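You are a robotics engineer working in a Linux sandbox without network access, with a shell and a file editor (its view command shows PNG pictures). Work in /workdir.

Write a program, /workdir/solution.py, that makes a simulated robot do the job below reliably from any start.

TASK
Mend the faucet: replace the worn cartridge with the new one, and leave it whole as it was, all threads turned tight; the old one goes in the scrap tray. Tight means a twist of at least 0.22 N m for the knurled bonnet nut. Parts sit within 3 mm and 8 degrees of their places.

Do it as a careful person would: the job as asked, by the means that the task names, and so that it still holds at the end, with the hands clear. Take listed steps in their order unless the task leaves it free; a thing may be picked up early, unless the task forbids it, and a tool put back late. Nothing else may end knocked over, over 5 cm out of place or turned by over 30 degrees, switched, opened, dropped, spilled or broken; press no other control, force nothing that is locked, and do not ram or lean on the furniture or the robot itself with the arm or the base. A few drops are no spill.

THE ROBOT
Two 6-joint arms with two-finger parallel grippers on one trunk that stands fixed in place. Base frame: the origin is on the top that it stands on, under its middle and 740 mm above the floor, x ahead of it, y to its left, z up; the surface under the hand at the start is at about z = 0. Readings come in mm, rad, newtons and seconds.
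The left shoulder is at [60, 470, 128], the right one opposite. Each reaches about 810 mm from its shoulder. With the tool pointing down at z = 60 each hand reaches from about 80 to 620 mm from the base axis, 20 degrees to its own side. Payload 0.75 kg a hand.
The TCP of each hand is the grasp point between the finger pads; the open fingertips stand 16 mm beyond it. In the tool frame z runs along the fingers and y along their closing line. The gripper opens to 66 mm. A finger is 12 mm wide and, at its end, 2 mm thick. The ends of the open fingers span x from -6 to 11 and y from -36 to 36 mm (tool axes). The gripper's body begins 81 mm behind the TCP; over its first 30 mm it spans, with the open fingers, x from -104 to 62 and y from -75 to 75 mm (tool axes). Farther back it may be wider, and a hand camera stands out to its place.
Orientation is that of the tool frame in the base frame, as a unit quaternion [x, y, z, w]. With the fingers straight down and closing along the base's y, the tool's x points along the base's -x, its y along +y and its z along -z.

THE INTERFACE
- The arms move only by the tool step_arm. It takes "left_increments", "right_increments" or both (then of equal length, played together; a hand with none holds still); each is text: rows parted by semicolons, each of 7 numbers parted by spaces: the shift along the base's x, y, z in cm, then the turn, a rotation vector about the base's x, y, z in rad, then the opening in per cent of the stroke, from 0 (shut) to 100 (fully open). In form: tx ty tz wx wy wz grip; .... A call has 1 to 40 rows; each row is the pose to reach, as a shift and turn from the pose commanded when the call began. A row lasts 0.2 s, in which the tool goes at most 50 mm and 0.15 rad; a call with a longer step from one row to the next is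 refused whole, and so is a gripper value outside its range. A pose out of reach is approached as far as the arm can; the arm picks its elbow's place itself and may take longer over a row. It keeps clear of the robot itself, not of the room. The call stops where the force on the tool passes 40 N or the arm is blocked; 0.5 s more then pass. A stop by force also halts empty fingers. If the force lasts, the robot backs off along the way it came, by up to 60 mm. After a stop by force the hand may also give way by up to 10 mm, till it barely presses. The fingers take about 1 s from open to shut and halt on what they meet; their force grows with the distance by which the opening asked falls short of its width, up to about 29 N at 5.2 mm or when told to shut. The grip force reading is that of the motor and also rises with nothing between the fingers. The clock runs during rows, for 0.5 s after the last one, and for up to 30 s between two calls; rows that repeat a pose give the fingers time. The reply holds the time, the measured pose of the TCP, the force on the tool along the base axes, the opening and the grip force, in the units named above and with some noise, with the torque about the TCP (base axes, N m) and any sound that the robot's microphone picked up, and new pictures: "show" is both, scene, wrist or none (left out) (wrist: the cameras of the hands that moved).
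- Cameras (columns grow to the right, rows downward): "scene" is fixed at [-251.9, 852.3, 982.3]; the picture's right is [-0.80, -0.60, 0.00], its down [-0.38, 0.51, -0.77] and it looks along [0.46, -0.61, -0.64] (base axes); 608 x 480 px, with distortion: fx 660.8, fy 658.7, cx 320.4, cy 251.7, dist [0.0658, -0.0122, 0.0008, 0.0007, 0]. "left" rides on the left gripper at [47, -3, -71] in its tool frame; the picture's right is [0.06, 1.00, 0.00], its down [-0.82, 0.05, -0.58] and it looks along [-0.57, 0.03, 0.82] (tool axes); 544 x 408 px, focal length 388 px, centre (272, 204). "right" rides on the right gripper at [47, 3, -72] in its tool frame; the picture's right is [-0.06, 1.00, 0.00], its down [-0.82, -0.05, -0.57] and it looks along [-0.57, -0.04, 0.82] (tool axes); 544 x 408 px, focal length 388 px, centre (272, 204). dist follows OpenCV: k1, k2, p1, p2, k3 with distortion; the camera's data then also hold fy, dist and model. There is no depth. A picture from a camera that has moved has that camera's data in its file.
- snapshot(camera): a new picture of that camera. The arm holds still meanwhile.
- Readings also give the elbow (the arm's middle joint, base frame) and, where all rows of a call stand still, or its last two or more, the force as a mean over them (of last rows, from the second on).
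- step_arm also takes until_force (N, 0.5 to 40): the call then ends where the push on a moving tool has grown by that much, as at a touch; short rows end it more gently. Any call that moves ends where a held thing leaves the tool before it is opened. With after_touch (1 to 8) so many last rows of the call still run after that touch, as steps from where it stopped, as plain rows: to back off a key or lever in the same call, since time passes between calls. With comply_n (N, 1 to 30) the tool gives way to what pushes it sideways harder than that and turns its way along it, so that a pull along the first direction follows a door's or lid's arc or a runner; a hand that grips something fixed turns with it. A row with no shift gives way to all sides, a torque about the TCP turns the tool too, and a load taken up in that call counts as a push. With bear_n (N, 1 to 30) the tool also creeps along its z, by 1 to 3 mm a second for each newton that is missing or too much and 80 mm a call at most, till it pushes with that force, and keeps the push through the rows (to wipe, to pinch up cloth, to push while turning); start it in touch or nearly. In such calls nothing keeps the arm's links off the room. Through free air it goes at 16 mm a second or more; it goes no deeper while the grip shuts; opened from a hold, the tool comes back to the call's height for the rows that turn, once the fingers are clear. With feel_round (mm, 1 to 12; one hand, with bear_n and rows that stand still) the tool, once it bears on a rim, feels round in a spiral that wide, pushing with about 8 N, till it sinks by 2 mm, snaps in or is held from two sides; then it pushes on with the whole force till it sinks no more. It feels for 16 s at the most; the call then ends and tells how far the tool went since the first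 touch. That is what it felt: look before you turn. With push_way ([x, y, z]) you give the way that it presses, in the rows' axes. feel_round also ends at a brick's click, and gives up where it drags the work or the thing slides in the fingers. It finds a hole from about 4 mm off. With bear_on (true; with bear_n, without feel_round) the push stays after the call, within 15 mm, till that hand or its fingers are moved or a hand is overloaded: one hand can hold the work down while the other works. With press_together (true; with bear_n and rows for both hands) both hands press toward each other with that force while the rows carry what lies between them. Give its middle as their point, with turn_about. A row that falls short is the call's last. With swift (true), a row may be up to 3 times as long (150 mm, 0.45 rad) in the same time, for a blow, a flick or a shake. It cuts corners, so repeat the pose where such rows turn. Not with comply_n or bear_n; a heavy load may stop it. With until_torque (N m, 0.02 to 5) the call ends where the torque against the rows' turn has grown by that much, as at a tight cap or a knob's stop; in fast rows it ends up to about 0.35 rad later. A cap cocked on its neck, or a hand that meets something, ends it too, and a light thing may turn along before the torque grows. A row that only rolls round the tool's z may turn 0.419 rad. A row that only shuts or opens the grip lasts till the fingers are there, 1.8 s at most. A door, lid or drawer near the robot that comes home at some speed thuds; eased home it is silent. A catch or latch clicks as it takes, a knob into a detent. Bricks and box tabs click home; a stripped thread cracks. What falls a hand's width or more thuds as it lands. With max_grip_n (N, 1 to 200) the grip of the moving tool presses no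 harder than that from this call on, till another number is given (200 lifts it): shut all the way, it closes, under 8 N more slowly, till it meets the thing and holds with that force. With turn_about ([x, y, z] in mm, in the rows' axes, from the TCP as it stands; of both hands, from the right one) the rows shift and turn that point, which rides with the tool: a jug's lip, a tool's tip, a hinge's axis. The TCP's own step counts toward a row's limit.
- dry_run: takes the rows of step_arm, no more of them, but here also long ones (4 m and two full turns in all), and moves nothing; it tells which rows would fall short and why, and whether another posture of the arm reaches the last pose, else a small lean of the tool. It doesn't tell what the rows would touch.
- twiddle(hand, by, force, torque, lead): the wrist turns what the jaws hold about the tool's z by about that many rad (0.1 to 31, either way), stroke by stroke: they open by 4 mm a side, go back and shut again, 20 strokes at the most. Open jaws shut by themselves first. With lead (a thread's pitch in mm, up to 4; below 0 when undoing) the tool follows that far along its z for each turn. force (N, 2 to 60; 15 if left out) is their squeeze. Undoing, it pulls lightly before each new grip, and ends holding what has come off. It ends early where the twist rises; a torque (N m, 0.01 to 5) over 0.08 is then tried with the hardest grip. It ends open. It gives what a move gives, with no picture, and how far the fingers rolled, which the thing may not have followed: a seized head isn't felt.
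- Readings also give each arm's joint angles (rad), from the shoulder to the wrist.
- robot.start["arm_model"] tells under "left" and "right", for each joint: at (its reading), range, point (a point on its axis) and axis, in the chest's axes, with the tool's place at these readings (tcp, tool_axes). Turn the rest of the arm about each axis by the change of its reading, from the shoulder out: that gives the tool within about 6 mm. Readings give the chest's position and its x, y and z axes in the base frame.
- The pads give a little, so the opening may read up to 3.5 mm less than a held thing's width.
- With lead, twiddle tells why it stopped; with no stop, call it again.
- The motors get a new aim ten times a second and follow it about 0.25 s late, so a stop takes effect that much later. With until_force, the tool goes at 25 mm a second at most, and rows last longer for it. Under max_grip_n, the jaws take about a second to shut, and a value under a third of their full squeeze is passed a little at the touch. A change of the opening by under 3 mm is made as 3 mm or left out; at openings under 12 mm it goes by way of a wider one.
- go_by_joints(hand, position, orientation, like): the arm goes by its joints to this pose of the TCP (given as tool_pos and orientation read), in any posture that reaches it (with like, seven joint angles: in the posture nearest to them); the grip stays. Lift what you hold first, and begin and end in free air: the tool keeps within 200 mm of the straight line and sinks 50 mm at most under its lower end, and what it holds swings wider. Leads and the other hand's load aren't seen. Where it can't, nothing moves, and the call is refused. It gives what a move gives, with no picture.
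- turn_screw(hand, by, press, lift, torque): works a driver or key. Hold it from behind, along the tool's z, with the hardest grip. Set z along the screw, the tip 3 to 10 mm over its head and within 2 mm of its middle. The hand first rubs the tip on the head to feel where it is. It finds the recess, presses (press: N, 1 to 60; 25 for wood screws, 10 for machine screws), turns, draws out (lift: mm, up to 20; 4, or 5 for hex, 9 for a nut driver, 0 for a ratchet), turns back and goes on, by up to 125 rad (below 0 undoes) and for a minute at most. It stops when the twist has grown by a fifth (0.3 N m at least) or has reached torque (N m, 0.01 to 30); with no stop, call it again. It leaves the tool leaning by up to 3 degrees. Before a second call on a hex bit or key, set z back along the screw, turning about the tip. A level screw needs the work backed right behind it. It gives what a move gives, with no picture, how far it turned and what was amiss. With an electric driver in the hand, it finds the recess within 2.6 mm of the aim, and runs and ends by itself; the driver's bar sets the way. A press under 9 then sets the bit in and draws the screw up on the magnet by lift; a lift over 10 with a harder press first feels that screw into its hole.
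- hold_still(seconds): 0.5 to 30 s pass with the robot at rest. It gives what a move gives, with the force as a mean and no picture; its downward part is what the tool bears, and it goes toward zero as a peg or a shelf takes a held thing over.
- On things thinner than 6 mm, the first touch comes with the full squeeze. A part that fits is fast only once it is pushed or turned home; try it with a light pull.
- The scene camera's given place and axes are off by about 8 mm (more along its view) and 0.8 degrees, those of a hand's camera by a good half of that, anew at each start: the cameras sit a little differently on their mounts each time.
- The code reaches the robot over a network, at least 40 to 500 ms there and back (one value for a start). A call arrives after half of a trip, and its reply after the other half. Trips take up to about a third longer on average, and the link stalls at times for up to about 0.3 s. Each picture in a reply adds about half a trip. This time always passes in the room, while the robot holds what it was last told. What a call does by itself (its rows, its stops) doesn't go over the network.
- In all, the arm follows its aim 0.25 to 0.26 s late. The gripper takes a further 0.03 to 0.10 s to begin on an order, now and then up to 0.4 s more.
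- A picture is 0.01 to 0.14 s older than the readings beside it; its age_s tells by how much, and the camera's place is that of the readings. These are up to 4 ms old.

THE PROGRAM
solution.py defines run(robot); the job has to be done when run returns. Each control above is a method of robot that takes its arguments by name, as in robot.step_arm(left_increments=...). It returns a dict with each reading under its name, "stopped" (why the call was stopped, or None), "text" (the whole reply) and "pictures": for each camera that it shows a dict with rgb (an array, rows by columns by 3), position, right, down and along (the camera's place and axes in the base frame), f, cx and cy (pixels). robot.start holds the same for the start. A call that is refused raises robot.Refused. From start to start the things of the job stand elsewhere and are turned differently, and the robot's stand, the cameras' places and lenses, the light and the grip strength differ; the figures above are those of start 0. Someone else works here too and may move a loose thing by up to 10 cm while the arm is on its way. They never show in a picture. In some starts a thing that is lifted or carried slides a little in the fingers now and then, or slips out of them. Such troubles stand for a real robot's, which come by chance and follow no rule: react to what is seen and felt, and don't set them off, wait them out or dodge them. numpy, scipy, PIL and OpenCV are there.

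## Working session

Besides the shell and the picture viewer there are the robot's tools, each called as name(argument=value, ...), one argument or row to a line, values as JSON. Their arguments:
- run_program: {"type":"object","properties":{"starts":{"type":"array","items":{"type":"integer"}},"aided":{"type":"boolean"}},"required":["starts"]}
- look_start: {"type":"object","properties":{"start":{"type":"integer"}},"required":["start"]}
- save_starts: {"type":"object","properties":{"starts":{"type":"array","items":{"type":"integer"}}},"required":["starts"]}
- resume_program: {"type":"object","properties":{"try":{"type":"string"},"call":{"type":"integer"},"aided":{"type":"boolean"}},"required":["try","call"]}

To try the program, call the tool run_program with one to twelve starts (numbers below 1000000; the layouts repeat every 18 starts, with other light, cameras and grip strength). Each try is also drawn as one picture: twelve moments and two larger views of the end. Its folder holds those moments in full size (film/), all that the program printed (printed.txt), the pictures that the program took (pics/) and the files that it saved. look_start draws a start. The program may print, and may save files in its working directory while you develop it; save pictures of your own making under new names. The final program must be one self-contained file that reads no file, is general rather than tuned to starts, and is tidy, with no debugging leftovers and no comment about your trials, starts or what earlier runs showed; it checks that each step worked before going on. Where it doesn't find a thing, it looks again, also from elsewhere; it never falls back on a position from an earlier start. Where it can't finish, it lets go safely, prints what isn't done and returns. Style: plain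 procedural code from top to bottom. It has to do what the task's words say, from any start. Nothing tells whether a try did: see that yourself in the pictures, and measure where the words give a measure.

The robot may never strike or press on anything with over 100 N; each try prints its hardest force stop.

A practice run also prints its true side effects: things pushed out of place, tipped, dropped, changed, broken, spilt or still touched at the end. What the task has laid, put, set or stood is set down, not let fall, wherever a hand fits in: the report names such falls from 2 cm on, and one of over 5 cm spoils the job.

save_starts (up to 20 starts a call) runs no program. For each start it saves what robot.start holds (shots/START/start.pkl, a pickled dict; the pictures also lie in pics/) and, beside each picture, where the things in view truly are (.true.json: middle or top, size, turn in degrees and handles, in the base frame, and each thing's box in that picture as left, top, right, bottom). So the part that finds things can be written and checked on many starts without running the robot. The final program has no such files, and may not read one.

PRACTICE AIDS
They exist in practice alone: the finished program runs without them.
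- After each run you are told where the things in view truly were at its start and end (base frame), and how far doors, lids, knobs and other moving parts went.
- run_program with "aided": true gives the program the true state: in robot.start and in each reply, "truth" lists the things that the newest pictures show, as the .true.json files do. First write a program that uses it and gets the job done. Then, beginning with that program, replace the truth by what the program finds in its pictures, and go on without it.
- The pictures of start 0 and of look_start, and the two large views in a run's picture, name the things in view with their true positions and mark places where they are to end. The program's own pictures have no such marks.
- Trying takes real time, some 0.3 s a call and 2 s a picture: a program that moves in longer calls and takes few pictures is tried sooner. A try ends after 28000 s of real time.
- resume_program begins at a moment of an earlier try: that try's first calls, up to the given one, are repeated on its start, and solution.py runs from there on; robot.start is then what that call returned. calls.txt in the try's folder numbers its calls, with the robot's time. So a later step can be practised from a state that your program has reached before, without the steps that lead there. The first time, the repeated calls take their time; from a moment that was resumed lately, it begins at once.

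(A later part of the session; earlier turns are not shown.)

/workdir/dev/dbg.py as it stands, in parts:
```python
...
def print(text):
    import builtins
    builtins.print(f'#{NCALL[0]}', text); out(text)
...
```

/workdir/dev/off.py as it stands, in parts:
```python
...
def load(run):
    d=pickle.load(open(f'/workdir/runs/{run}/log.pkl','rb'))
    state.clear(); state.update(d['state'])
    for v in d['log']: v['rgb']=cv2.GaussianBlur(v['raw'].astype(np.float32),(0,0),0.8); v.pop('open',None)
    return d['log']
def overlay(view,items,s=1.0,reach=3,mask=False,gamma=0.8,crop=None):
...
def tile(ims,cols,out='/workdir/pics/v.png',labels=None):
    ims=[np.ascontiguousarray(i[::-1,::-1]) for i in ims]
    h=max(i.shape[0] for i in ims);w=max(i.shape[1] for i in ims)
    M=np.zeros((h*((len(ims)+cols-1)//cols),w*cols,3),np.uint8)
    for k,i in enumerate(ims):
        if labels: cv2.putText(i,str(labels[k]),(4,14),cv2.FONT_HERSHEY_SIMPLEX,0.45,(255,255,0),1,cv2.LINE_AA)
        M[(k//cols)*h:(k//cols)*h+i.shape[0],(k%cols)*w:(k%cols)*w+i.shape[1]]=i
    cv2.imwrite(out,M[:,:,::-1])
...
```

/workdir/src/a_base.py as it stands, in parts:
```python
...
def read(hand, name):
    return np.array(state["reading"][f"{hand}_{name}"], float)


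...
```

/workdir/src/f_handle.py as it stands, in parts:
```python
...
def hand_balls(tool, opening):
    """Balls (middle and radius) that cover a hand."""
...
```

```bash
cd /workdir && cat src/g_job.py dev/dbg.py dev/drop1.py dev/r1.py dev/full.py mk.sh dev/sub.py dev/off.py
```

```text
# ---------------------------------------------------------------- the nut's thread

STROKE = 290.0          # how far the wrist turns the nut with one grip
TIGHTENING = 0.38       # N m beyond what the wrist reads while the nut runs free


def nut_pose(hand):
    """Where the nut is on its thread."""
    return raised(state[hand]["faucet"], NUT["seat"] - THREAD_PITCH * np.clip(THREAD - state["undone"], 0, THREAD) / 360)


def turn_nut(hand, sense, **options):
    """One stroke on the nut, anticlockwise for sense 1."""
    place = nut_pose(hand)
    goal = within_reach(hand, grasp_pose(NUT, place, bearing(hand, place[:2, 3])[0] - sense * STROKE / 2, 0))
    if np.linalg.norm(gap_to(hand, goal)[0]) > 12:
        reach_round(hand, NUT, goal)
    else:
        roll(hand, -sense * STROKE / 2 - SIDE[hand] * np.degrees(read_joints(hand)[5]), pace=23)
        settle(hand, goal, 1.0)
    shut_on(hand, NUT)
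    before = read_joints(hand)[5]
    roll(hand, sense * STROKE, sense * THREAD_PITCH * STROKE / 360, **options)
    state["undone"] += sense * abs(np.degrees(read_joints(hand)[5] - before))


def unscrew_nut(hand):
    """Undo the nut till it lifts off."""
    locate_faucet(hand, bearing(hand, state[hand]["faucet"][:2, 3])[0], 0)
    for _ in range(10):
        turn_nut(hand, 1)
        if state["undone"] > THREAD + 40:
            note_grip(hand, NUT, standing(*tool_now(hand)[:2, 3], nut_pose(hand)[2, 3]), 0)
            if pull(hand, 13):
                return carry_clear(hand)
        open_hand(hand)
    raise Trouble("the bonnet nut does not come off")


def start_nut(hand):
    """Set the nut on its thread and give it a first turn under a light push; False if it stays high."""
    seat = put_on(hand, NUT)
    for turn in (0, -35, -35):
        if turn:
            move(hand, held_pose(hand) @ pose(turn=(0, 0, turn)) @ inverse(state[hand]["grip"]))
        feel_in(hand, standing(*seat[:3, 3], heading(held_pose(hand))), seat[2, 3] - 1.5, 9)
    height = underside(hand) - seat[2, 3]
    state["undone"] = THREAD - 70
    seated(hand, NUT)
    return height < 2.5


def twist(hand):
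    return read(hand, "wrist_torque")[2]


def tighten_nut(hand):
    """Run the nut down till it bears, then turn it on by small steps; False if it does not get tight
    at the end of its thread."""
    running = []
    for _ in range(8):
        turn_nut(hand, -1, until_torque=0.15)
        if not state["reading"]["stopped"]:
            running.append(twist(hand))
        else:
            free = np.clip(np.median(running or [0.15]), 0.05, 0.3)
            twists = []
            for _ in range(20):
                glide(hand, np.r_[0, 0, 0, 1.5 * read_tool(hand)[:3, 2]], rest=3)
                twists.append(twist(hand) - free)
                if len(twists) > 1 and min(twists[-2:]) > TIGHTENING:
                    break
            if max(np.minimum(twists[1:], twists[:-1])) > TIGHTENING - 0.1:
                roll(hand, 2)
                open_hand(hand)
                lift(hand, 40)
                return state["undone"] < 240
        open_hand(hand)
    lift(hand, 40)
    return False


# ---------------------------------------------------------------- the job

def prepare():
    """Find the faucet and calibrate both hands on it."""
    for hand in HANDS:
        park(hand)
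    faucet = find_faucet()
    for hand in HANDS:
        state[hand]["faucet"] = calibrate(hand, faucet)
        park(hand)
    state["nearer"] = min(HANDS, key=lambda hand: bearing(hand, state[hand]["faucet"][:2, 3])[1])
    state[state["nearer"]]["bench"] = map_bench(state["nearer"])


def remove(hand, part):
    """Take a part in hand: off the faucet, or from where it has got to."""
    if part["name"] in state["places"]:
        pick_up(hand, part, *approach(hand, part))
    elif part is NUT:
        unscrew_nut(hand)
    else:
        take_off(hand, part)


def put_aside(hand, part):
    remove(hand, part)
    set_down(hand, free_spot(hand, part))


def scrap(hand, part):
    middle = find_scrap_tray(hand)
    remove(hand, part)
    outward = bearing(hand, middle)[0] + heading(held_pose(hand)) - heading(tool_now(hand))
    places = [standing(*middle, TRAY_FLOOR, outward + swing) for swing in (0, 45, -45, 90, -90)]
    tools = [place @ inverse(state[hand]["grip"]) for place in places]
    rooms = [min(route_leeway(hand, [raised(tool, 150), tool]), 0.3) for tool in tools]
    set_down(hand, places[int(np.argmax(rooms))])
    if np.linalg.norm(find_scrap_tray(hand) - state["places"][part["name"]][:2, 3]) > 50:
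        raise Setback(f"the {part['name']} is not in the scrap tray")


def fit_cartridge(hand, part):
    if state["stage"] is not EMPTY:
        return
    if part["name"] not in state["places"]:
        state["places"][part["name"]] = spot_new_cartridge(hand)
    seat = put_on(hand, part)
    feel_in(hand, seat, seat[2, 3] - 5, 30, guided=True)
    check_grip(hand)
    if underside(hand) > seat[2, 3] + 2.5:
        feel_in(hand, seat, seat[2, 3] + 2, 28, [(0, 0, twist) for twist in (4, -4, 8, -8, 12, -12)])
        feel_in(hand, seat, seat[2, 3] - 5, 30, guided=True)
        check_grip(hand)
    if underside(hand) > seat[2, 3] + 2.5 or push_force(hand) < 15:
        raise Setback("the new cartridge does not go home")
    seated(hand, part)
    lift(hand, 45)


def screw_on(hand, part):
    if part["name"] in state["places"] and not start_nut(hand) or not tighten_nut(hand):
        state["undone"] = max(state["undone"], 0)
        put_aside(hand, part)
        raise Setback("the bonnet nut does not run down its thread")


def press_home(hand, part, seat):
    """Press a part that sits loose in its seat down with the fingertips, till it snaps."""
    yaw, tilt = approach(hand, part)
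    top = pointing(carry(seat, (0, 0, part["height"])), yaw, tilt) @ pose((-PAD_MIDDLE, 0, -FINGERTIP))
    set_grip(hand, part["tips"])
    hang_over(hand, top, 15, (0, 0, FINGERTIP))
    come_down(hand, raised(top, 6), 1, (0, 0, FINGERTIP))
    state[hand]["strain"] = np.zeros(6)
    for _ in range(30):
        if state["snapped"] or np.linalg.norm(read(hand, "wrist_force")) > 35 or gap_to(hand, top)[0][2] > 8:
            break
        creep(hand, -2.5)
    ease(hand)
    lift(hand, 40)
    set_grip(hand, FULL_OPENING)


def press_on(hand, part):
    if part["name"] not in state["places"]:
        put_aside(hand, part)
    seat = put_on(hand, part)
    feel_in(hand, seat, seat[2, 3] - 3, 22, guided=True)
    seated(hand, part)
    lift(hand, 45)
    if not state["snapped"]:
        press_home(hand, part, seat)
    if not state["snapped"]:
        raise Setback(f"the {part['name']} does not snap home")


def clear_hands():
    """After a setback, set down what a hand still holds and lift both clear."""
    for hand in HANDS:
        stand_back(hand)
    for hand in HANDS:
        part = state[hand]["holding"]
        if part is not None and part["name"] in state["places"]:
            if has_lost(hand):
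                if np.linalg.norm((held_pose(hand) - state[hand]["faucet"])[:2, 3]) < 130:
                    state[hand]["holding"] = None
                    set_grip(hand, FULL_OPENING)
                    look(hand)
                    lift(hand, 60)
                    look(hand)
                    raise Trouble("it fell near the faucet")
                state["places"][part["name"]] = standing(*held_pose(hand)[:2, 3], 0, heading(held_pose(hand)))
            else:
                ease(hand)
                if np.linalg.norm((held_pose(hand) - state[hand]["faucet"])[:2, 3]) < 30:
                    draw_out(hand)
                set_down(hand, free_spot(hand, part))
        if not state[hand]["parked"]:
            open_hand(hand)
            lift(hand, max(TRAVEL_HEIGHT - tool_now(hand)[2, 3], 0))


STEPS = [
    ("take off the lever", put_aside, None, LEVER),
    ("take off the dome cap", put_aside, None, CAP),
    ("unscrew the bonnet nut", put_aside, None, NUT),
    ("scrap the worn cartridge", scrap, "right", WORN),
    ("fit the new cartridge", fit_cartridge, "left", NEW),
    ("screw the bonnet nut tight", screw_on, None, NUT),
    ("press on the dome cap", press_on, None, CAP),
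    ("press on the lever", press_on, None, LEVER),
]


def persist(action, *arguments):
    """Do something, and after a setback do it afresh."""
    for attempt in range(7):
        try:
            if attempt:
                clear_hands()
            return action(*arguments)
        except Setback as setback:
            print(f"Setback: {setback}.")
    raise Trouble("there were too many setbacks")


def do_step(action, hand, part):
    hand = hand or state["nearer"]
    persist(park, other(hand))
    persist(action, hand, part)


def run(robot):
    set_up(robot)
    state.update(places={}, scrap=[], stage=WHOLE, undone=0.0)
    remaining = list(STEPS)
    try:
        persist(prepare)
        while remaining:
            do_step(*remaining[0][1:])
            remaining.pop(0)
    except (Trouble, robot.Refused) as trouble:
        print(f"Stopped: {trouble}. Not done: " + ", ".join(words for words, *_ in remaining) + ".")
        with suppress(Trouble, robot.Refused):
            persist(clear_hands)
    for hand in HANDS:
        with suppress(Trouble, robot.Refused):
            park(hand)


# ================= development only
import pickle, time, inspect, traceback
np.set_printoptions(precision=2, suppress=True, linewidth=170)
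LOG = []
NCALL = [0]
VERBOSE = [False]
TRACE = open('trace.txt', 'a') if __name__ != '__main__' else None
def who(n=4):
    return '<'.join(f.function for f in inspect.stack(0)[2:12] if f.function not in ('wrapper', 'step', 'glide', '<module>', 'run_path', '_run_module_code', '_run_code'))[:n * 12]
def fmt(T): return 'None' if T is None else f"{T[:3,3].round(1)} yaw {heading(T):.1f} lean {np.degrees(T[:2,2]).round(1)}"
def extra():
    known = ('clock', 'left_', 'right_', 'chest', 'left joints', 'right joints', 'pictures')
    return ' | '.join(l[:150] for l in state['reading']['text'].split('\n') if not l.startswith(known))
def line_of(hand, tag=''):
    T = tool_now(hand); r = state['reading']
    u = f" u={held_pose(hand)[:3,3].round(1)}" if state[hand]['holding'] else ''
    return f"{tag} {hand[0]} t={r['clock']} p={T[:3,3].round(1)} yaw={heading(T):.1f} z={np.degrees(T[:2,2]).round(1)}{u} F={r[hand+'_wrist_force']} T={r[hand+'_wrist_torque']} w={r[hand+'_grip_width']} {extra()}"
def say(hand, tag=''): out(line_of(hand, tag))
def out(text):
    TRACE.write('** ' + text + '\n'); TRACE.flush()
_look = look
def look(hand):
    v = _look(hand)
    LOG.append(dict({k: x for k, x in v.items() if k != 'rgb'}, raw=state['reading']['pictures'][hand]['rgb'], who=who(6), errors=state[hand]['errors'].copy(), mount=state[hand]['mount'].copy(), truth=state['reading'].get('truth'), clock=state['reading']['clock'], call=NCALL[0], grip=state[hand].get('grip'), holding=(state[hand]['holding'] or {}).get('name')))
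    TRACE.write(f'   look {len(LOG) - 1} ' + truths('') + '\n')
    return v
_step = step
def step(hand, rows, **o):
    r = _step(hand, rows, **o); NCALL[0] += 1
    TRACE.write(line_of(hand, f'#{NCALL[0]} {who(2)}') + '\n'); TRACE.flush()
    if extra().strip(' |'): out(f'      #{NCALL[0]} {who(3)} {extra()[:90]}')
    return r
def truths(*names):
    return '; '.join(f"{t['name']} {t['centre']} yaw {t['yaw']} tilt {t['tilt']} z {t['foot_top_z']}" for t in state['reading'].get('truth', []) if 'centre' in t and 'size' in t and any(n in t['name'] for n in names) and 'leaflet' not in t['name'] and 'white' not in t['name'])
def print(text):
    import builtins
    builtins.print(f'#{NCALL[0]}', text); out(text)
def show_truth(*names): out('    ' + truths(*names))
NAMED = {'lever': LEVER, 'dome cap': CAP, 'bonnet nut': NUT, 'worn cartridge': WORN, 'new cartridge': NEW, 'WHOLE': WHOLE, 'OPENED': OPENED, 'EMPTY': EMPTY}
def name_of(p): return next((k for k, v in NAMED.items() if v is p), None)
def snapshot_state():
    import copy
    st = {k: v for k, v in state.items() if k not in ('robot', 'reading', 'view')}
    for h in HANDS: st[h] = dict(st[h], holding=name_of(st[h]['holding']))
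    st['stage'] = name_of(st.get('stage'))
    return copy.deepcopy(st)
MARKS = {}
def dump():
    pickle.dump(dict(log=LOG, state=snapshot_state(), marks=MARKS), open('log.pkl', 'wb'))
def restore(robot, run, call=None):
    d = pickle.load(open(f'/workdir/runs/{run}/log.pkl', 'rb'))
    old = d['state'] if call is None else d['marks'][call]
    state.clear(); state.update(old); state.update(robot=robot, reading=robot.start, snapped=False)
    state['stage'] = NAMED.get(state.get('stage'))
    for h in HANDS: state[h]['holding'] = NAMED.get(state[h].get('holding'))
    NCALL[0] = call or 0
def watch(name, describe):
    inner = globals()[name]
    def wrapper(*a, **k):
        n = NCALL[0]
        result = inner(*a, **k)
        text = describe(result, n, *a, **k)
        if text: out(f'  {name} #{NCALL[0]} {text}')
        return result
    globals()[name] = wrapper
FORCES = []
watch('creep', lambda r, n, hand, *a: FORCES.append((NCALL[0], push_force(hand), np.linalg.norm(read(hand, 'wrist_force')[:2]))))
def span(n):
    f = np.array([x[1:] for x in FORCES if x[0] > n] or [(0, 0)])
    return f'{len(f)} steps Fz {f[:,0].min():.0f}..{f[:,0].max():.0f} side {f[:,1].max():.0f}'
watch('calibrate', lambda r, n, hand, f: f"{hand} {fmt(r)} d={bearing(hand, r[:2,3])[1]:.0f} {state[hand]['errors'].round(1)}")
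watch('locate', lambda r, n, hand, part, guess, yaw, tilt=0: f"{name_of(part)} {fmt(r)[:-13]} moved {(r - guess)[:3,3].round(1)} tilt {tilt} looks {sum(v['call'] > n for v in LOG)}")
watch('check_grip', lambda r, n, hand: f"{r:.2f} {fmt(pose(turn=(0, 180 - state[hand]['tilt'], 0)) @ state[hand]['grip'])}")
watch('pull', lambda r, n, *a: f"{r} {span(n)}")
watch('hold_down', lambda r, n, hand: line_of(hand) + span(n))
watch('fit_upright', lambda r, n, v, part, guess, *a: f"{name_of(part)} {r[1]:.2f} moved {(carry(r[0], (0,0,.8*part['height'])) - carry(guess, (0,0,.8*part['height']))).round(1)}" if 'reach_round' in who(3) else '')
watch('feel_in', lambda r, n, hand, *a, **k: f"{r} {span(n)} u={held_pose(hand)[:3,3].round(1)}")
watch('set_down', lambda r, n, hand, place: f"{fmt(place)[:-13]} {span(n)}")
watch('turn_nut', lambda r, n, hand, *a, **k: f"{state['undone']:.0f} T={twist(hand)} F={read(hand, 'wrist_force')}")
watch('find_scrap_tray', lambda r, n, hand: f"{r.round(0)} looks {sum(v['call'] > n for v in LOG)}")
_do_step = do_step
def do_step(action, hand, part):
    MARKS[NCALL[0]] = snapshot_state()
    out(f"== call {NCALL[0]} {action.__name__} {part['name']}")
    try: return _do_step(action, hand, part)
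    finally: dump()
_run = run
def run(robot):
    try:
        _run(robot)
        print(f"undone {state['undone']:.0f} snapped {state['snapped']}")
    finally: dump()
def go_on(robot, run, call, first):
    restore(robot, run, call)
    try:
        for _, *a in STEPS[first:]: do_step(*a)
        for hand in HANDS: park(hand)
    finally: dump()
KEYS={'lever':'lever','dome cap':'dome','bonnet nut':'bonnet','worn cartridge':'worn','new cartridge':'new cart'}
def truth_of(part):
    for v in LOG[::-1][:6]:
        for t in v['truth'] or []:
            if KEYS[part['name']] in t['name']: return t
def drop(hand, part, rng, aside=0, rise=(0,20)):
    a=rng.uniform(0,6.3)
    move(hand, within_reach(hand, pose((aside*np.cos(a), aside*np.sin(a), rng.uniform(*rise))) @ tool_now(hand)))
    u=held_pose(hand)
    state[hand]['holding']=None; state['places'].pop(part['name'],None)
    set_grip(hand, part['width']+6); set_grip(hand, FULL_OPENING)
    lift(hand, max(TRAVEL_HEIGHT + 30 - tool_now(hand)[2,3], 0))
    n=len(LOG)
    for dx,dy in ((0,0),(-130,0),(0,140),(0,-140),(120,0)):
        try: survey(hand, u[0,3]+dx, u[1,3]+dy)
        except Setback as e: print(e)
    t=truth_of(part)
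    if t is None: print(f"{part['name']} gone"); return None
    m=len(LOG)
    c=np.array(t['centre'],float)
    for swing,tilt,dist in ((0,-10,200),(70,0,180),(-70,0,180),(0,15,170)):
        try: look_at(hand, c, bearing(hand,c)[0]+swing, tilt, dist, 190 if np.linalg.norm((c-state[hand]['faucet'][:3,3])[:2])<160 else 120)
        except Setback as e: print(e)
    t=truth_of(part)
    rel=carry(inverse(state[hand]['faucet']),t['centre'])
    print(f"DROP {part['name']} from {u[2,3]:.0f} aside {aside} rel {rel.round(0)} tilt {t['tilt']} z {t['foot_top_z']} yaw {t['yaw']} looks {n} {m} {len(LOG)}")
    lift(hand, max(TRAVEL_HEIGHT - tool_now(hand)[2,3], 0))
    return np.linalg.norm(rel[:2])<(60 if part is LEVER else 15) and rel[2]>100
def run(robot):
    set_up(robot); state.update(places={}, scrap=[], stage=WHOLE, undone=0.0)
    rng=np.random.default_rng(int(abs(robot.start['left_tool_pos'][0])*10))
    try:
        persist(prepare)
        for part in (LEVER, CAP, NUT, WORN):
            hand='right' if part is WORN else state['nearer']
            park(other(hand))
            for aside in (0, 22, 40):
                remove(hand, part)
                if not drop(hand, part, rng, aside): break
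                state['stage']=WHOLE if part is LEVER else OPENED
        park('right'); hand='left'
        state['places'][NEW['name']]=spot_new_cartridge(hand)
        pick_up(hand, NEW, *approach(hand, NEW))
        drop(hand, NEW, rng, 0, (10,80))
    except Trouble as e: print(e)
    finally: dump()
def run(robot):
    restore(robot, '029_start1'); NCALL[0]=792
    VERBOSE[0]=False
    h='left'; state[h]['parked']=False
    try:
        look(h); show_truth('lever','dome')
        press_home(h, LEVER, raised(state[h]['faucet'], LEVER['seat']))
        look(h); show_truth('lever','dome')
    finally: dump()

#!/bin/bash
cd /workdir; cat src/*.py dev/dbg.py dev/$1.py > solution.py; python3 -m py_compile solution.py
def sub(f,a,b):
    s=open(f).read(); assert s.count(a)==1,(f,a,s.count(a)); open(f,'w').write(s.replace(a,b))
def between(f,a,b,new):
    s=open(f).read(); i=s.index(a); j=s.index(b,i+1) if b else len(s); open(f,'w').write(s[:i]+new+s[j:])
A,B,C,D,E_,F,G=['/workdir/src/'+n for n in 'a_base.py b_vision.py c_parts.py d_calib.py e_find.py f_handle.py g_job.py'.split()]
DBG='/workdir/dev/dbg.py'
# offline access to the program's functions and logs
import glob, pickle, sys
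exec(''.join(open(f).read() for f in sorted(glob.glob('/workdir/src/*.py'))))
np.set_printoptions(precision=2, suppress=True, linewidth=170)
def fmt(T): return f"{T[:3,3].round(1)} yaw {heading(T):.1f} lean {np.degrees(T[:2,2]).round(1)}"
def load(run):
    d=pickle.load(open(f'/workdir/runs/{run}/log.pkl','rb'))
    state.clear(); state.update(d['state'])
    for v in d['log']: v['rgb']=cv2.GaussianBlur(v['raw'].astype(np.float32),(0,0),0.8); v.pop('open',None)
    return d['log']
def overlay(view,items,s=1.0,reach=3,mask=False,gamma=0.8,crop=None):
    im=(255*(view['raw']/255.)**gamma).astype(np.uint8)
    if mask: im[open_area(view)==0]//=2
    im=cv2.resize(im,None,fx=s,fy=s,interpolation=cv2.INTER_CUBIC)
    def pt(p,col,r=1): 
        if np.abs(p).max()<5000: cv2.circle(im,tuple(int(x*16) for x in (p+.5)*s-.5),int(r*16),col,-1,cv2.LINE_AA,4)
    for shape,T in items:
        o,d=shape(inverse(T)[:3,3])
        for p in project(view,T,o[:,:3]): pt(p,(255,0,255),0.8)
        for p,_,_ in d: pt(project(view,T,p),(255,255,0),1.5)
        if reach:
            m=measure(view,T,shape,reach)
            for p,e in zip(m[1],misfit(view,T,m)): pt(p,(0,255,0) if abs(e)<1.2 else (255,128,0),0.8)
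    if crop: im=im[int(crop[1]*s):int(crop[3]*s),int(crop[0]*s):int(crop[2]*s)]
    return im
def tile(ims,cols,out='/workdir/pics/v.png',labels=None):
    ims=[np.ascontiguousarray(i[::-1,::-1]) for i in ims]
    h=max(i.shape[0] for i in ims);w=max(i.shape[1] for i in ims)
    M=np.zeros((h*((len(ims)+cols-1)//cols),w*cols,3),np.uint8)
    for k,i in enumerate(ims):
        if labels: cv2.putText(i,str(labels[k]),(4,14),cv2.FONT_HERSHEY_SIMPLEX,0.45,(255,255,0),1,cv2.LINE_AA)
        M[(k//cols)*h:(k//cols)*h+i.shape[0],(k%cols)*w:(k%cols)*w+i.shape[1]]=i
    cv2.imwrite(out,M[:,:,::-1])
def plot(panels,cols,w=300,h=240,out='/workdir/pics/v.png'):
    cols_=[(0,0,0),(220,0,0),(0,120,0),(0,0,220),(200,120,0),(150,0,150)]
    M=np.full((h*((len(panels)+cols-1)//cols),w*cols,3),255,np.uint8)
    for k,p in enumerate(panels):
        title,curves=p[0],[np.c_[np.arange(len(c)),c] if np.ndim(c)==1 else np.array(c) for c in p[1:]]
        a=np.vstack(curves);lo,hi=a.min(0),a.max(0)+1e-9
        o=np.array([(k%cols)*w,(k//cols)*h])
        f=lambda c:(o+[8,h-10]+(c-lo)/(hi-lo)*[w-16,-(h-34)]).astype(np.int32)
        if lo[1]<0<hi[1]: cv2.polylines(M,[f(np.array([[lo[0],0],[hi[0],0]]))],False,(190,190,190))
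        for c,col in zip(curves,cols_):
            cv2.polylines(M,[f(c)],False,col,1,cv2.LINE_AA)
            for q in f(c): cv2.circle(M,tuple(int(x) for x in q),2,col,-1)
        cv2.putText(M,f'{title} y {lo[1]:.2f}..{hi[1]:.2f} x {lo[0]:.0f}..{hi[0]:.0f}',tuple(int(x) for x in o+[4,14]),cv2.FONT_HERSHEY_SIMPLEX,0.4,(0,0,0),1,cv2.LINE_AA)
        cv2.rectangle(M,tuple(int(x) for x in o),tuple(int(x) for x in o+[w,h]),(120,120,120))
    cv2.imwrite(out,M[:,:,::-1])
```

```bash
cd /workdir && sed -i "s/TRACE.write('\*\* ' + text + /TRACE.write('** ' + str(text) + /" dev/dbg.py && grep -n "hold_down" runs/032_start14/trace.txt | cut -c1-230 | head -50; grep -n "calibrate" runs/032_start14/trace.txt | grep '\*\*'
```

```text
104:#77 set_grip<hold_down<draw_ r t=144.3 p=[ 268.7 -472.   282. ] yaw=0.1 z=[0.7 0.3] F=[-1.2, -0.3, -1.1] T=[0.03, -0.04, -0.02] w=0.0 
105:#78 move<hold_down<draw_out< r t=149.6 p=[143.3 -84.2 155.9] yaw=152.3 z=[16.9 15.8] F=[-1.1, -5.1, -1.9] T=[-0.05, 0.06, -0.1] w=0.0 
106:#79 move<hold_down<draw_out< r t=151.3 p=[122.6 -15.3 133.1] yaw=-179.6 z=[19.7 18.5] F=[-0.6, -5.6, -2.0] T=[-0.06, 0.05, -0.08] w=0.0 right hand out of reach, approached as far as the arm can: row 4 (row 4: the arm would mee
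107:**       #79 move<hold_down<draw_out<take_off<rem right hand out of reach, approached as far as the arm can: row 4 (row 4: the arm would mee
108:#80 move<come_down<hold_down r t=152.3 p=[122.4 -14.1 131.8] yaw=-179.4 z=[19.9 18.3] F=[-0.3, -5.5, -2.0] T=[-0.07, 0.08, -0.09] w=0.0 right hand out of reach, approached as far as the arm can: row 1 (row 1: the arm would mee
109:**       #80 move<come_down<hold_down<draw_out<ta right hand out of reach, approached as far as the arm can: row 1 (row 1: the arm would mee
111:**       #81 settle<come_down<hold_down<draw_out< right hand out of reach, approached as far as the arm can: row 1 (row 1: the arm would mee
113:**       #82 settle<come_down<hold_down<draw_out< right hand out of reach, approached as far as the arm can: row 1 (row 1: the arm would mee
115:**       #83 settle<come_down<hold_down<draw_out< right hand out of reach, approached as far as the arm can: row 1 (row 1: the arm would mee
117:**       #84 settle<come_down<hold_down<draw_out< right hand out of reach, approached as far as the arm can: row 1 (row 1: the arm would mee
119:**       #85 settle<come_down<hold_down<draw_out< right hand out of reach, approached as far as the arm can: row 1 (row 1: the arm would mee
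121:**       #86 settle<come_down<hold_down<draw_out< right hand out of reach, approached as far as the arm can: row 1 (row 1: the arm would mee
123:**       #87 settle<come_down<hold_down<draw_out< right hand out of reach, approached as far as the arm can: row 1 (row 1: the arm would mee
125:**       #88 nudge<settle<come_down<hold_down<dra right hand out of reach, approached as far as the arm can: row 1 (row 1: the arm would mee
127:**       #89 nudge<settle<come_down<hold_down<dra right hand out of reach, approached as far as the arm can: row 1 (row 1: the arm would mee
129:**       #90 nudge<settle<come_down<hold_down<dra right hand out of reach, approached as far as the arm can: row 1 (row 1: the arm would mee
130:#91 creep<hold_down<draw_out r t=163.9 p=[122.9  -9.3 133.8] yaw=-178.4 z=[20.1 19.3] F=[0.3, -0.9, 0.1] T=[-0.1, 0.01, -0.02] w=0.0 right hand out of reach, approached as far as the arm can: row 1 (row 1: the arm would meet t
131:**       #91 creep<hold_down<draw_out<take_off<re right hand out of reach, approached as far as the arm can: row 1 (row 1: the arm would mee
132:#92 creep<hold_down<draw_out r t=165.0 p=[122.9  -9.3 133.7] yaw=-178.4 z=[20.1 19.3] F=[0.2, -0.6, 1.1] T=[-0.12, -0.01, 0.02] w=0.0 right hand out of reach, approached as far as the arm can: row 1 (row 1: the arm would meet 
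133:**       #92 creep<hold_down<draw_out<take_off<re right hand out of reach, approached as far as the arm can: row 1 (row 1: the arm would mee
134:#93 creep<hold_down<draw_out r t=166.1 p=[122.9  -9.2 133.7] yaw=-178.4 z=[20.1 19.3] F=[0.4, -0.6, 0.6] T=[-0.12, 0.02, -0.03] w=0.0 right hand out of reach, approached as far as the arm can: row 1 (row 1: the arm would meet 
135:**       #93 creep<hold_down<draw_out<take_off<re right hand out of reach, approached as far as the arm can: row 1 (row 1: the arm would mee
136:#94 creep<hold_down<draw_out r t=167.1 p=[122.9  -9.2 133.7] yaw=-178.4 z=[20.1 19.3] F=[0.0, -1.3, 0.9] T=[-0.06, 0.0, -0.03] w=0.0 right hand out of reach, approached as far as the arm can: row 1 (row 1: the arm would meet t
137:**       #94 creep<hold_down<draw_out<take_off<re right hand out of reach, approached as far as the arm can: row 1 (row 1: the arm would mee
138:#95 creep<hold_down<draw_out r t=168.2 p=[122.9  -9.2 133.7] yaw=-178.4 z=[20.1 19.3] F=[-0.4, -1.2, -0.4] T=[-0.12, -0.03, 0.02] w=0.0 right hand out of reach, approached as far as the arm can: row 1 (row 1: the arm would mee
139:**       #95 creep<hold_down<draw_out<take_off<re right hand out of reach, approached as far as the arm can: row 1 (row 1: the arm would mee
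140:#96 creep<hold_down<draw_out r t=169.2 p=[123.   -9.2 133.6] yaw=-178.4 z=[20.1 19.3] F=[0.0, -1.0, -0.2] T=[-0.05, 0.01, 0.03] w=0.0 right hand out of reach, approached as far as the arm can: row 1 (row 1: the arm would meet 
141:**       #96 creep<hold_down<draw_out<take_off<re right hand out of reach, approached as far as the arm can: row 1 (row 1: the arm would mee
142:#97 creep<hold_down<draw_out r t=170.3 p=[122.9  -9.1 133.6] yaw=-178.4 z=[20.1 19.3] F=[0.5, -1.3, 0.8] T=[-0.05, 0.04, 0.02] w=0.0 right hand out of reach, approached as far as the arm can: row 1 (row 1: the arm would meet t
143:**       #97 creep<hold_down<draw_out<take_off<re right hand out of reach, approached as far as the arm can: row 1 (row 1: the arm would mee
144:#98 creep<hold_down<draw_out r t=171.4 p=[122.9  -9.1 133.6] yaw=-178.4 z=[20.1 19.3] F=[0.0, -1.5, 0.2] T=[-0.04, 0.03, 0.05] w=0.0 right hand out of reach, approached as far as the arm can: row 1 (row 1: the arm would meet t
145:**       #98 creep<hold_down<draw_out<take_off<re right hand out of reach, approached as far as the arm can: row 1 (row 1: the arm would mee
146:#99 creep<hold_down<draw_out r t=172.4 p=[123.   -9.1 133.5] yaw=-178.4 z=[20.1 19.3] F=[-0.5, -0.2, 0.9] T=[-0.03, 0.02, -0.02] w=0.0 right hand out of reach, approached as far as the arm can: row 1 (row 1: the arm would meet
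147:**       #99 creep<hold_down<draw_out<take_off<re right hand out of reach, approached as far as the arm can: row 1 (row 1: the arm would mee
148:#100 creep<hold_down<draw_out r t=173.5 p=[123.   -9.1 133.5] yaw=-178.4 z=[20.1 19.3] F=[0.1, -0.6, 1.3] T=[-0.06, 0.0, 0.0] w=0.0 right hand out of reach, approached as far as the arm can: row 1 (row 1: the arm would meet th
149:**       #100 creep<hold_down<draw_out<take_off<re right hand out of reach, approached as far as the arm can: row 1 (row 1: the arm would mee
150:#101 creep<hold_down<draw_out r t=174.5 p=[123.   -9.  133.5] yaw=-178.4 z=[20.1 19.3] F=[0.5, -0.4, 0.6] T=[-0.07, 0.02, -0.01] w=0.0 right hand out of reach, approached as far as the arm can: row 1 (row 1: the arm would meet
151:**       #101 creep<hold_down<draw_out<take_off<re right hand out of reach, approached as far as the arm can: row 1 (row 1: the arm would mee
152:#102 creep<hold_down<draw_out r t=175.6 p=[123.   -9.  133.5] yaw=-178.4 z=[20.1 19.3] F=[1.3, -0.4, 0.3] T=[-0.03, 0.04, 0.01] w=0.0 right hand out of reach, approached as far as the arm can: row 1 (row 1: the arm would meet 
153:**       #102 creep<hold_down<draw_out<take_off<re right hand out of reach, approached as far as the arm can: row 1 (row 1: the arm would mee
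154:#103 creep<hold_down<draw_out r t=176.7 p=[123.   -9.  133.4] yaw=-178.4 z=[20.1 19.3] F=[0.7, -0.7, -0.1] T=[-0.05, -0.02, 0.02] w=0.0 right hand out of reach, approached as far as the arm can: row 1 (row 1: the arm would mee
155:**       #103 creep<hold_down<draw_out<take_off<re right hand out of reach, approached as far as the arm can: row 1 (row 1: the arm would mee
156:#104 creep<hold_down<draw_out r t=177.7 p=[123.   -9.  133.4] yaw=-178.4 z=[20.1 19.3] F=[-0.6, -1.5, 1.3] T=[-0.05, 0.01, 0.02] w=0.0 right hand out of reach, approached as far as the arm can: row 1 (row 1: the arm would meet
157:**       #104 creep<hold_down<draw_out<take_off<re right hand out of reach, approached as far as the arm can: row 1 (row 1: the arm would mee
158:#105 creep<hold_down<draw_out r t=178.8 p=[123.   -9.  133.4] yaw=-178.4 z=[20.1 19.3] F=[0.0, -0.2, 0.8] T=[-0.08, 0.04, -0.02] w=0.0 right hand out of reach, approached as far as the arm can: row 1 (row 1: the arm would meet
159:**       #105 creep<hold_down<draw_out<take_off<re right hand out of reach, approached as far as the arm can: row 1 (row 1: the arm would mee
160:#106 creep<hold_down<draw_out r t=179.8 p=[123.   -9.  133.4] yaw=-178.4 z=[20.1 19.3] F=[-0.3, -1.4, 0.5] T=[-0.07, 0.0, -0.03] w=0.0 right hand out of reach, approached as far as the arm can: row 1 (row 1: the arm would meet
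161:**       #106 creep<hold_down<draw_out<take_off<re right hand out of reach, approached as far as the arm can: row 1 (row 1: the arm would mee
162:#107 creep<hold_down<draw_out r t=180.9 p=[123.   -8.9 133.3] yaw=-178.4 z=[20.1 19.3] F=[-0.4, -0.7, -0.1] T=[-0.04, -0.02, 0.01] w=0.0 right hand out of reach, approached as far as the arm can: row 1 (row 1: the arm would me
163:**       #107 creep<hold_down<draw_out<take_off<re right hand out of reach, approached as far as the arm can: row 1 (row 1: the arm would mee
31:**   calibrate #21 left [212.4  62.    0. ] yaw -171.1 lean [0. 0.] d=435 [-0.   0.1  0.3  0.6  0.4  1.1  0.1  2.9  5.1  2.8 -3.   1.   0.3  0.3]
57:**   calibrate #38 right [217.2  61.4   0. ] yaw -171.8 lean [0. 0.] d=554 [ 0.   0.4 -0.6 -1.9  1.7 -1.7  0.4  1.2  0.5  1.1  7.2 -0.1  0.2 -0.2]
```

```bash
cd /workdir && sed -n 106p runs/032_start14/trace.txt; grep -n "^79\|^ *79" runs/032_start14/calls.txt | cut -c1-400; python3 - <<'E'
import pickle
d=pickle.load(open('/workdir/shots/0/start.pkl','rb')) if __import__('os').path.exists('/workdir/shots/0/start.pkl') else None
print(d and d.keys())
print(d and d['arm_model']['right'])
E
grep -l "would meet" runs/*/trace.txt | head -20
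```

```text
#79 move<hold_down<draw_out< r t=151.3 p=[122.6 -15.3 133.1] yaw=-179.6 z=[19.7 18.5] F=[-0.6, -5.6, -2.0] T=[-0.06, 0.05, -0.08] w=0.0 right hand out of reach, approached as far as the arm can: row 4 (row 4: the arm would meet the robot's body; short by 4.0 mm and 0.017 rad)
79:79 151.3 s step_arm
dict_keys(['stopped', 'text', 'clock', 'left_tool_pos', 'left_orientation', 'left_wrist_force', 'left_wrist_torque', 'left_grip_width', 'left_grip_force', 'left_joint angles', 'left_elbow', 'right_tool_pos', 'right_orientation', 'right_wrist_force', 'right_wrist_torque', 'right_grip_width', 'right_grip_force', 'right_joint angles', 'right_elbow', 'chest position', 'chest axes', 'pictures', 'arm_model'])
{'at': [1.05243, 0.27367, 0.0, 1.00915, 0.00105, 1.88042, 1.04475], 'range': [[-3.05433, 3.05433], [-1.81514, 1.22173], [0.0, 0.0], [0.03491, 3.10669], [-3.05433, 3.05433], [-1.8326, 2.19911], [-3.05433, 3.05433]], 'point': [[60.0, -470.0, -48.0], [60.0, -470.0, 0.0], [60.0, -470.0, 0.0], [128.6, -349.8, 272.8], [223.6, -183.2, 329.6], [271.1, -99.9, 357.9], [269.9, -101.8, 253.2]], 'axis': [[0.0, 0.0, 1.0], [-0.8686, 0.4955, 0.0], [0.0, 0.0, 0.0], [-0.8686, 0.4955, 0.0], [0.4751, 0.8329, 0.2839], [-0.8688, 0.4952, 0.0011], [-0.0117, -0.0183, -0.9998]], 'slides': [False, False, False, False, False, False, False], 'tcp': [268.9, -103.6, 158.2], 'tool_axes': [[-0.9999, -0.0072, 0.011], [-0.0074, 0.9998, -0.0183], [-0.0109, -0.0183, -0.9998]]}
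runs/031_start10/trace.txt
runs/032_start14/trace.txt
```

```bash
cd /workdir && grep "would meet" runs/031_start10/trace.txt | grep -v '^\*\*' | cut -c1-330 | head; grep -h "out of reach" runs/03[01]_*/trace.txt runs/02[6-9]_*/trace.txt | grep -v '^\*\*' | sed 's/.*(row [0-9]*: //; s/short by.*//' | sort | uniq -c
```

```text
#254 move<come_down<hold_down l t=504.4 p=[106.3  51.2 106.9] yaw=-165.5 z=[ 25.2 -12.6] F=[-0.9, 0.6, 2.3] T=[0.09, -0.02, -0.02] w=0.0 left hand out of reach, approached as far as the arm can: row 4 (row 4: the arm would meet the robot's body; short by 7.0 mm and 0.0 rad)
#255 settle<come_down<hold_do l t=505.5 p=[106.4  51.2 106.7] yaw=-165.5 z=[ 25.2 -12.6] F=[-0.2, -1.0, 2.5] T=[0.11, -0.04, -0.05] w=0.0 left hand out of reach, approached as far as the arm can: row 1 (row 1: the arm would meet the robot's body; short by 14.0 mm and 0.0 rad)
#256 settle<come_down<hold_do l t=506.7 p=[106.6  51.3 106.4] yaw=-165.5 z=[ 25.2 -12.6] F=[0.1, -0.7, 2.8] T=[0.14, 0.03, -0.01] w=0.0 left hand out of reach, approached as far as the arm can: row 1 (row 1: the arm would meet the robot's body; short by 15.0 mm and 0.0 rad)
#257 settle<come_down<hold_do l t=507.8 p=[106.8  51.6 106.2] yaw=-165.5 z=[ 25.2 -12.6] F=[-0.2, 0.3, 1.9] T=[0.12, 0.03, -0.02] w=0.0 left hand out of reach, approached as far as the arm can: row 1 (row 1: the arm would meet the robot's body; short by 15.0 mm and 0.0 rad)
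#258 settle<come_down<hold_do l t=508.9 p=[106.9  51.8 106. ] yaw=-165.5 z=[ 25.2 -12.5] F=[-0.9, -0.1, 1.9] T=[0.06, 0.03, -0.03] w=0.0 left hand out of reach, approached as far as the arm can: row 1 (row 1: the arm would meet the robot's body; short by 15.0 mm and 0.0 rad)
#259 settle<come_down<hold_do l t=510.0 p=[107.   52.  105.8] yaw=-165.5 z=[ 25.2 -12.5] F=[-1.0, 0.2, 2.0] T=[0.05, -0.03, 0.02] w=0.0 left hand out of reach, approached as far as the arm can: row 1 (row 1: the arm would meet the robot's body; short by 15.0 mm and 0.0 rad)
#260 settle<come_down<hold_do l t=511.1 p=[107.1  52.  105.7] yaw=-165.5 z=[ 25.2 -12.5] F=[-0.5, 0.3, 2.1] T=[0.07, -0.01, -0.01] w=0.0 left hand out of reach, approached as far as the arm can: row 1 (row 1: the arm would meet the robot's body; short by 14.0 mm and 0.0 rad)
#261 settle<come_down<hold_do l t=512.2 p=[107.2  51.9 105.3] yaw=-165.5 z=[ 25.2 -12.5] F=[-0.3, -1.2, 1.5] T=[0.08, 0.01, -0.02] w=0.0 left hand out of reach, approached as far as the arm can: row 1 (row 1: the arm would meet the robot's body; short by 15.0 mm and 0.0 rad)
#262 nudge<settle<come_down<h l t=513.3 p=[107.2  51.9 105.2] yaw=-165.5 z=[ 25.2 -12.5] F=[-0.4, -0.4, 1.8] T=[0.05, 0.0, -0.05] w=0.0 left hand out of reach, approached as far as the arm can: row 1 (row 1: the arm would meet the robot's body; short by 14.0 mm and 0.07 rad)
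#263 nudge<settle<come_down<h l t=514.4 p=[107.3  52.  105. ] yaw=-165.4 z=[ 25.2 -12.4] F=[0.0, -0.6, 2.1] T=[0.06, -0.02, -0.03] w=0.0 left hand out of reach, approached as far as the arm can: row 1 (row 1: the arm would meet the robot's body; short by 14.0 mm and 0.07 rad)
      7 the arm is stretched; 
     14 the arm would meet the robot's body; 
```

View /workdir/start0/pics/000_scene.png

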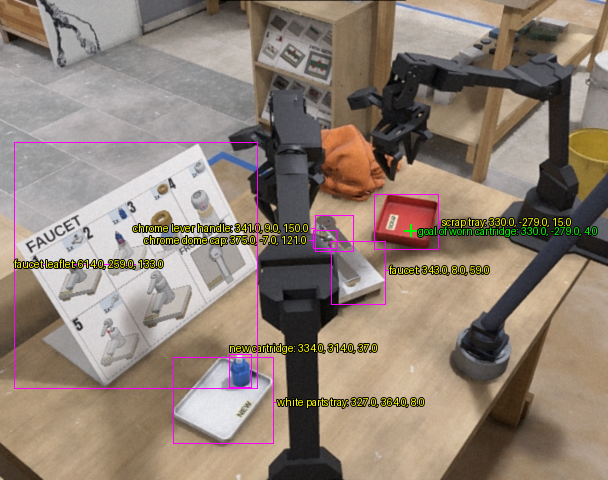

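```bash
cd /workdir && cat > dev/t40.py <<'E'
exec(open('/workdir/dev/off.py').read())
log=load('032_start14')
for p,yaw,z in (([122.9,-9.1,133.6],-178.4,[20.1,19.3]),([106.3,51.2,106.9],-165.5,[25.2,-12.6])):
    zz=np.radians(z); zz=np.r_[zz,-np.sqrt(1-zz@zz)]
    y=np.array([-np.sin(np.radians(yaw)),np.cos(np.radians(yaw)),0]); y[2]=-(y[:2]@zz[:2])/zz[2]; y/=np.linalg.norm(y)
    T=np.eye(4); T[:3,:3]=np.c_[np.cross(y,zz),y,zz]; T[:3,3]=p
    b=hand_balls(T,0)
    d=np.linalg.norm(b[:,:2],axis=1)-b[:,3]
    print(d.round(0), b[d.argmin()])
E
python3 dev/t40.py
```

```text
[120. 104.  87.  80.  70.  92. 120. 103.  83.  76.  54.  52. 122.  -7.  22.  43.  43.  57.] [ -4.5  -38.53 202.72  46.  ]
[114.  97.  78.  71.  50.  44. 114. 100.  83.  78.  70.  94. 118.   4.  27.  44.  46.  62.] [-24.9   43.25 174.71  46.  ]
```

```bash
cd /workdir && for f in $(grep -l -i "slipped\|left the tool\|no longer" runs/0[12][0-9]_*/trace.txt runs/03[01]_*/trace.txt 2>/dev/null); do echo "$f: $(grep -i -m1 -B3 'slipped out' $f | cut -c1-170 | grep -v '^\*\*  ' | tail -2)"; done; ls runs | tr '\n' ' '
```

```text
runs/026_start4/trace.txt: 
runs/029_start1/trace.txt: 
runs/029_start2/trace.txt: 
runs/031_start7/trace.txt: #167 move<lift<carry_clear<un r t=312.3 p=[325.6 -67.1 192.4] yaw=-158.9 z=[ 0.8 -2.3] u=[325.9 -68.  171.7] F=[1.0, 2.5, 0.5] T=[-0.04, 0.07, 0.02] w=0.0 stopped in row 
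** Setback: the bonnet nut slipped out of the right hand.
runs/031_start9/trace.txt: #71 move<travel<set_down<put l t=122.0 p=[291.6  80.9 207.7] yaw=20.8 z=[-0.3  0.1] u=[290.2  80.4 188.7] F=[-2.2, 4.4, -1.5] T=[-0.06, -0.03, 0.03] w=0.0 stopped in row 
** Setback: the lever slipped out of the left hand.
002_start1 003_start0 004_start4 005_start4 006_start4 007_start10 007_start12 007_start13 008_start0 008_start4 009_start4 010_start4 011_start4 012_start4 013_start4 014_start4 015_start4 016_start4 017_start4 018_start4 019_start4 020_start4 021_start4 022_start4 023_start4 024_start4 025_start4 026_start0 026_start4 027_start4 028_start4 029_start1 029_start2 029_start3 030_start1 031_start10 031_start5 031_start6 031_start7 031_start8 031_start9 032_start11 032_start12 032_start13 032_start14 032_start15 032_start16 
```

```bash
cd /workdir && cat dev/t11.py; python3 - <<'E'
exec(open('/workdir/dev/off.py').read())
ims=[];labs=[]
for run,idx in (('032_start11',(26,27)),('032_start12',(27,28,49,50)),('032_start13',(27,28)),('032_start15',(27,28,29,60,71,82,95)),('032_start16',(27,))):
    log=load(run)
    for i in idx:
        ims.append(overlay(log[i],[],s=0.75)); labs.append(f'{run[-2:]}:{i}')
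tile(ims,4,labels=labs)
E
```

```text
exec(open('/workdir/dev/off.py').read())
L=load(sys.argv[1]); idx=[int(a) for a in sys.argv[3:]] or range(len(L))
print(len(L))
tile([overlay(L[i],[],float(sys.argv[2])) for i in idx],int(1700/(544*float(sys.argv[2]))),labels=list(idx))
```

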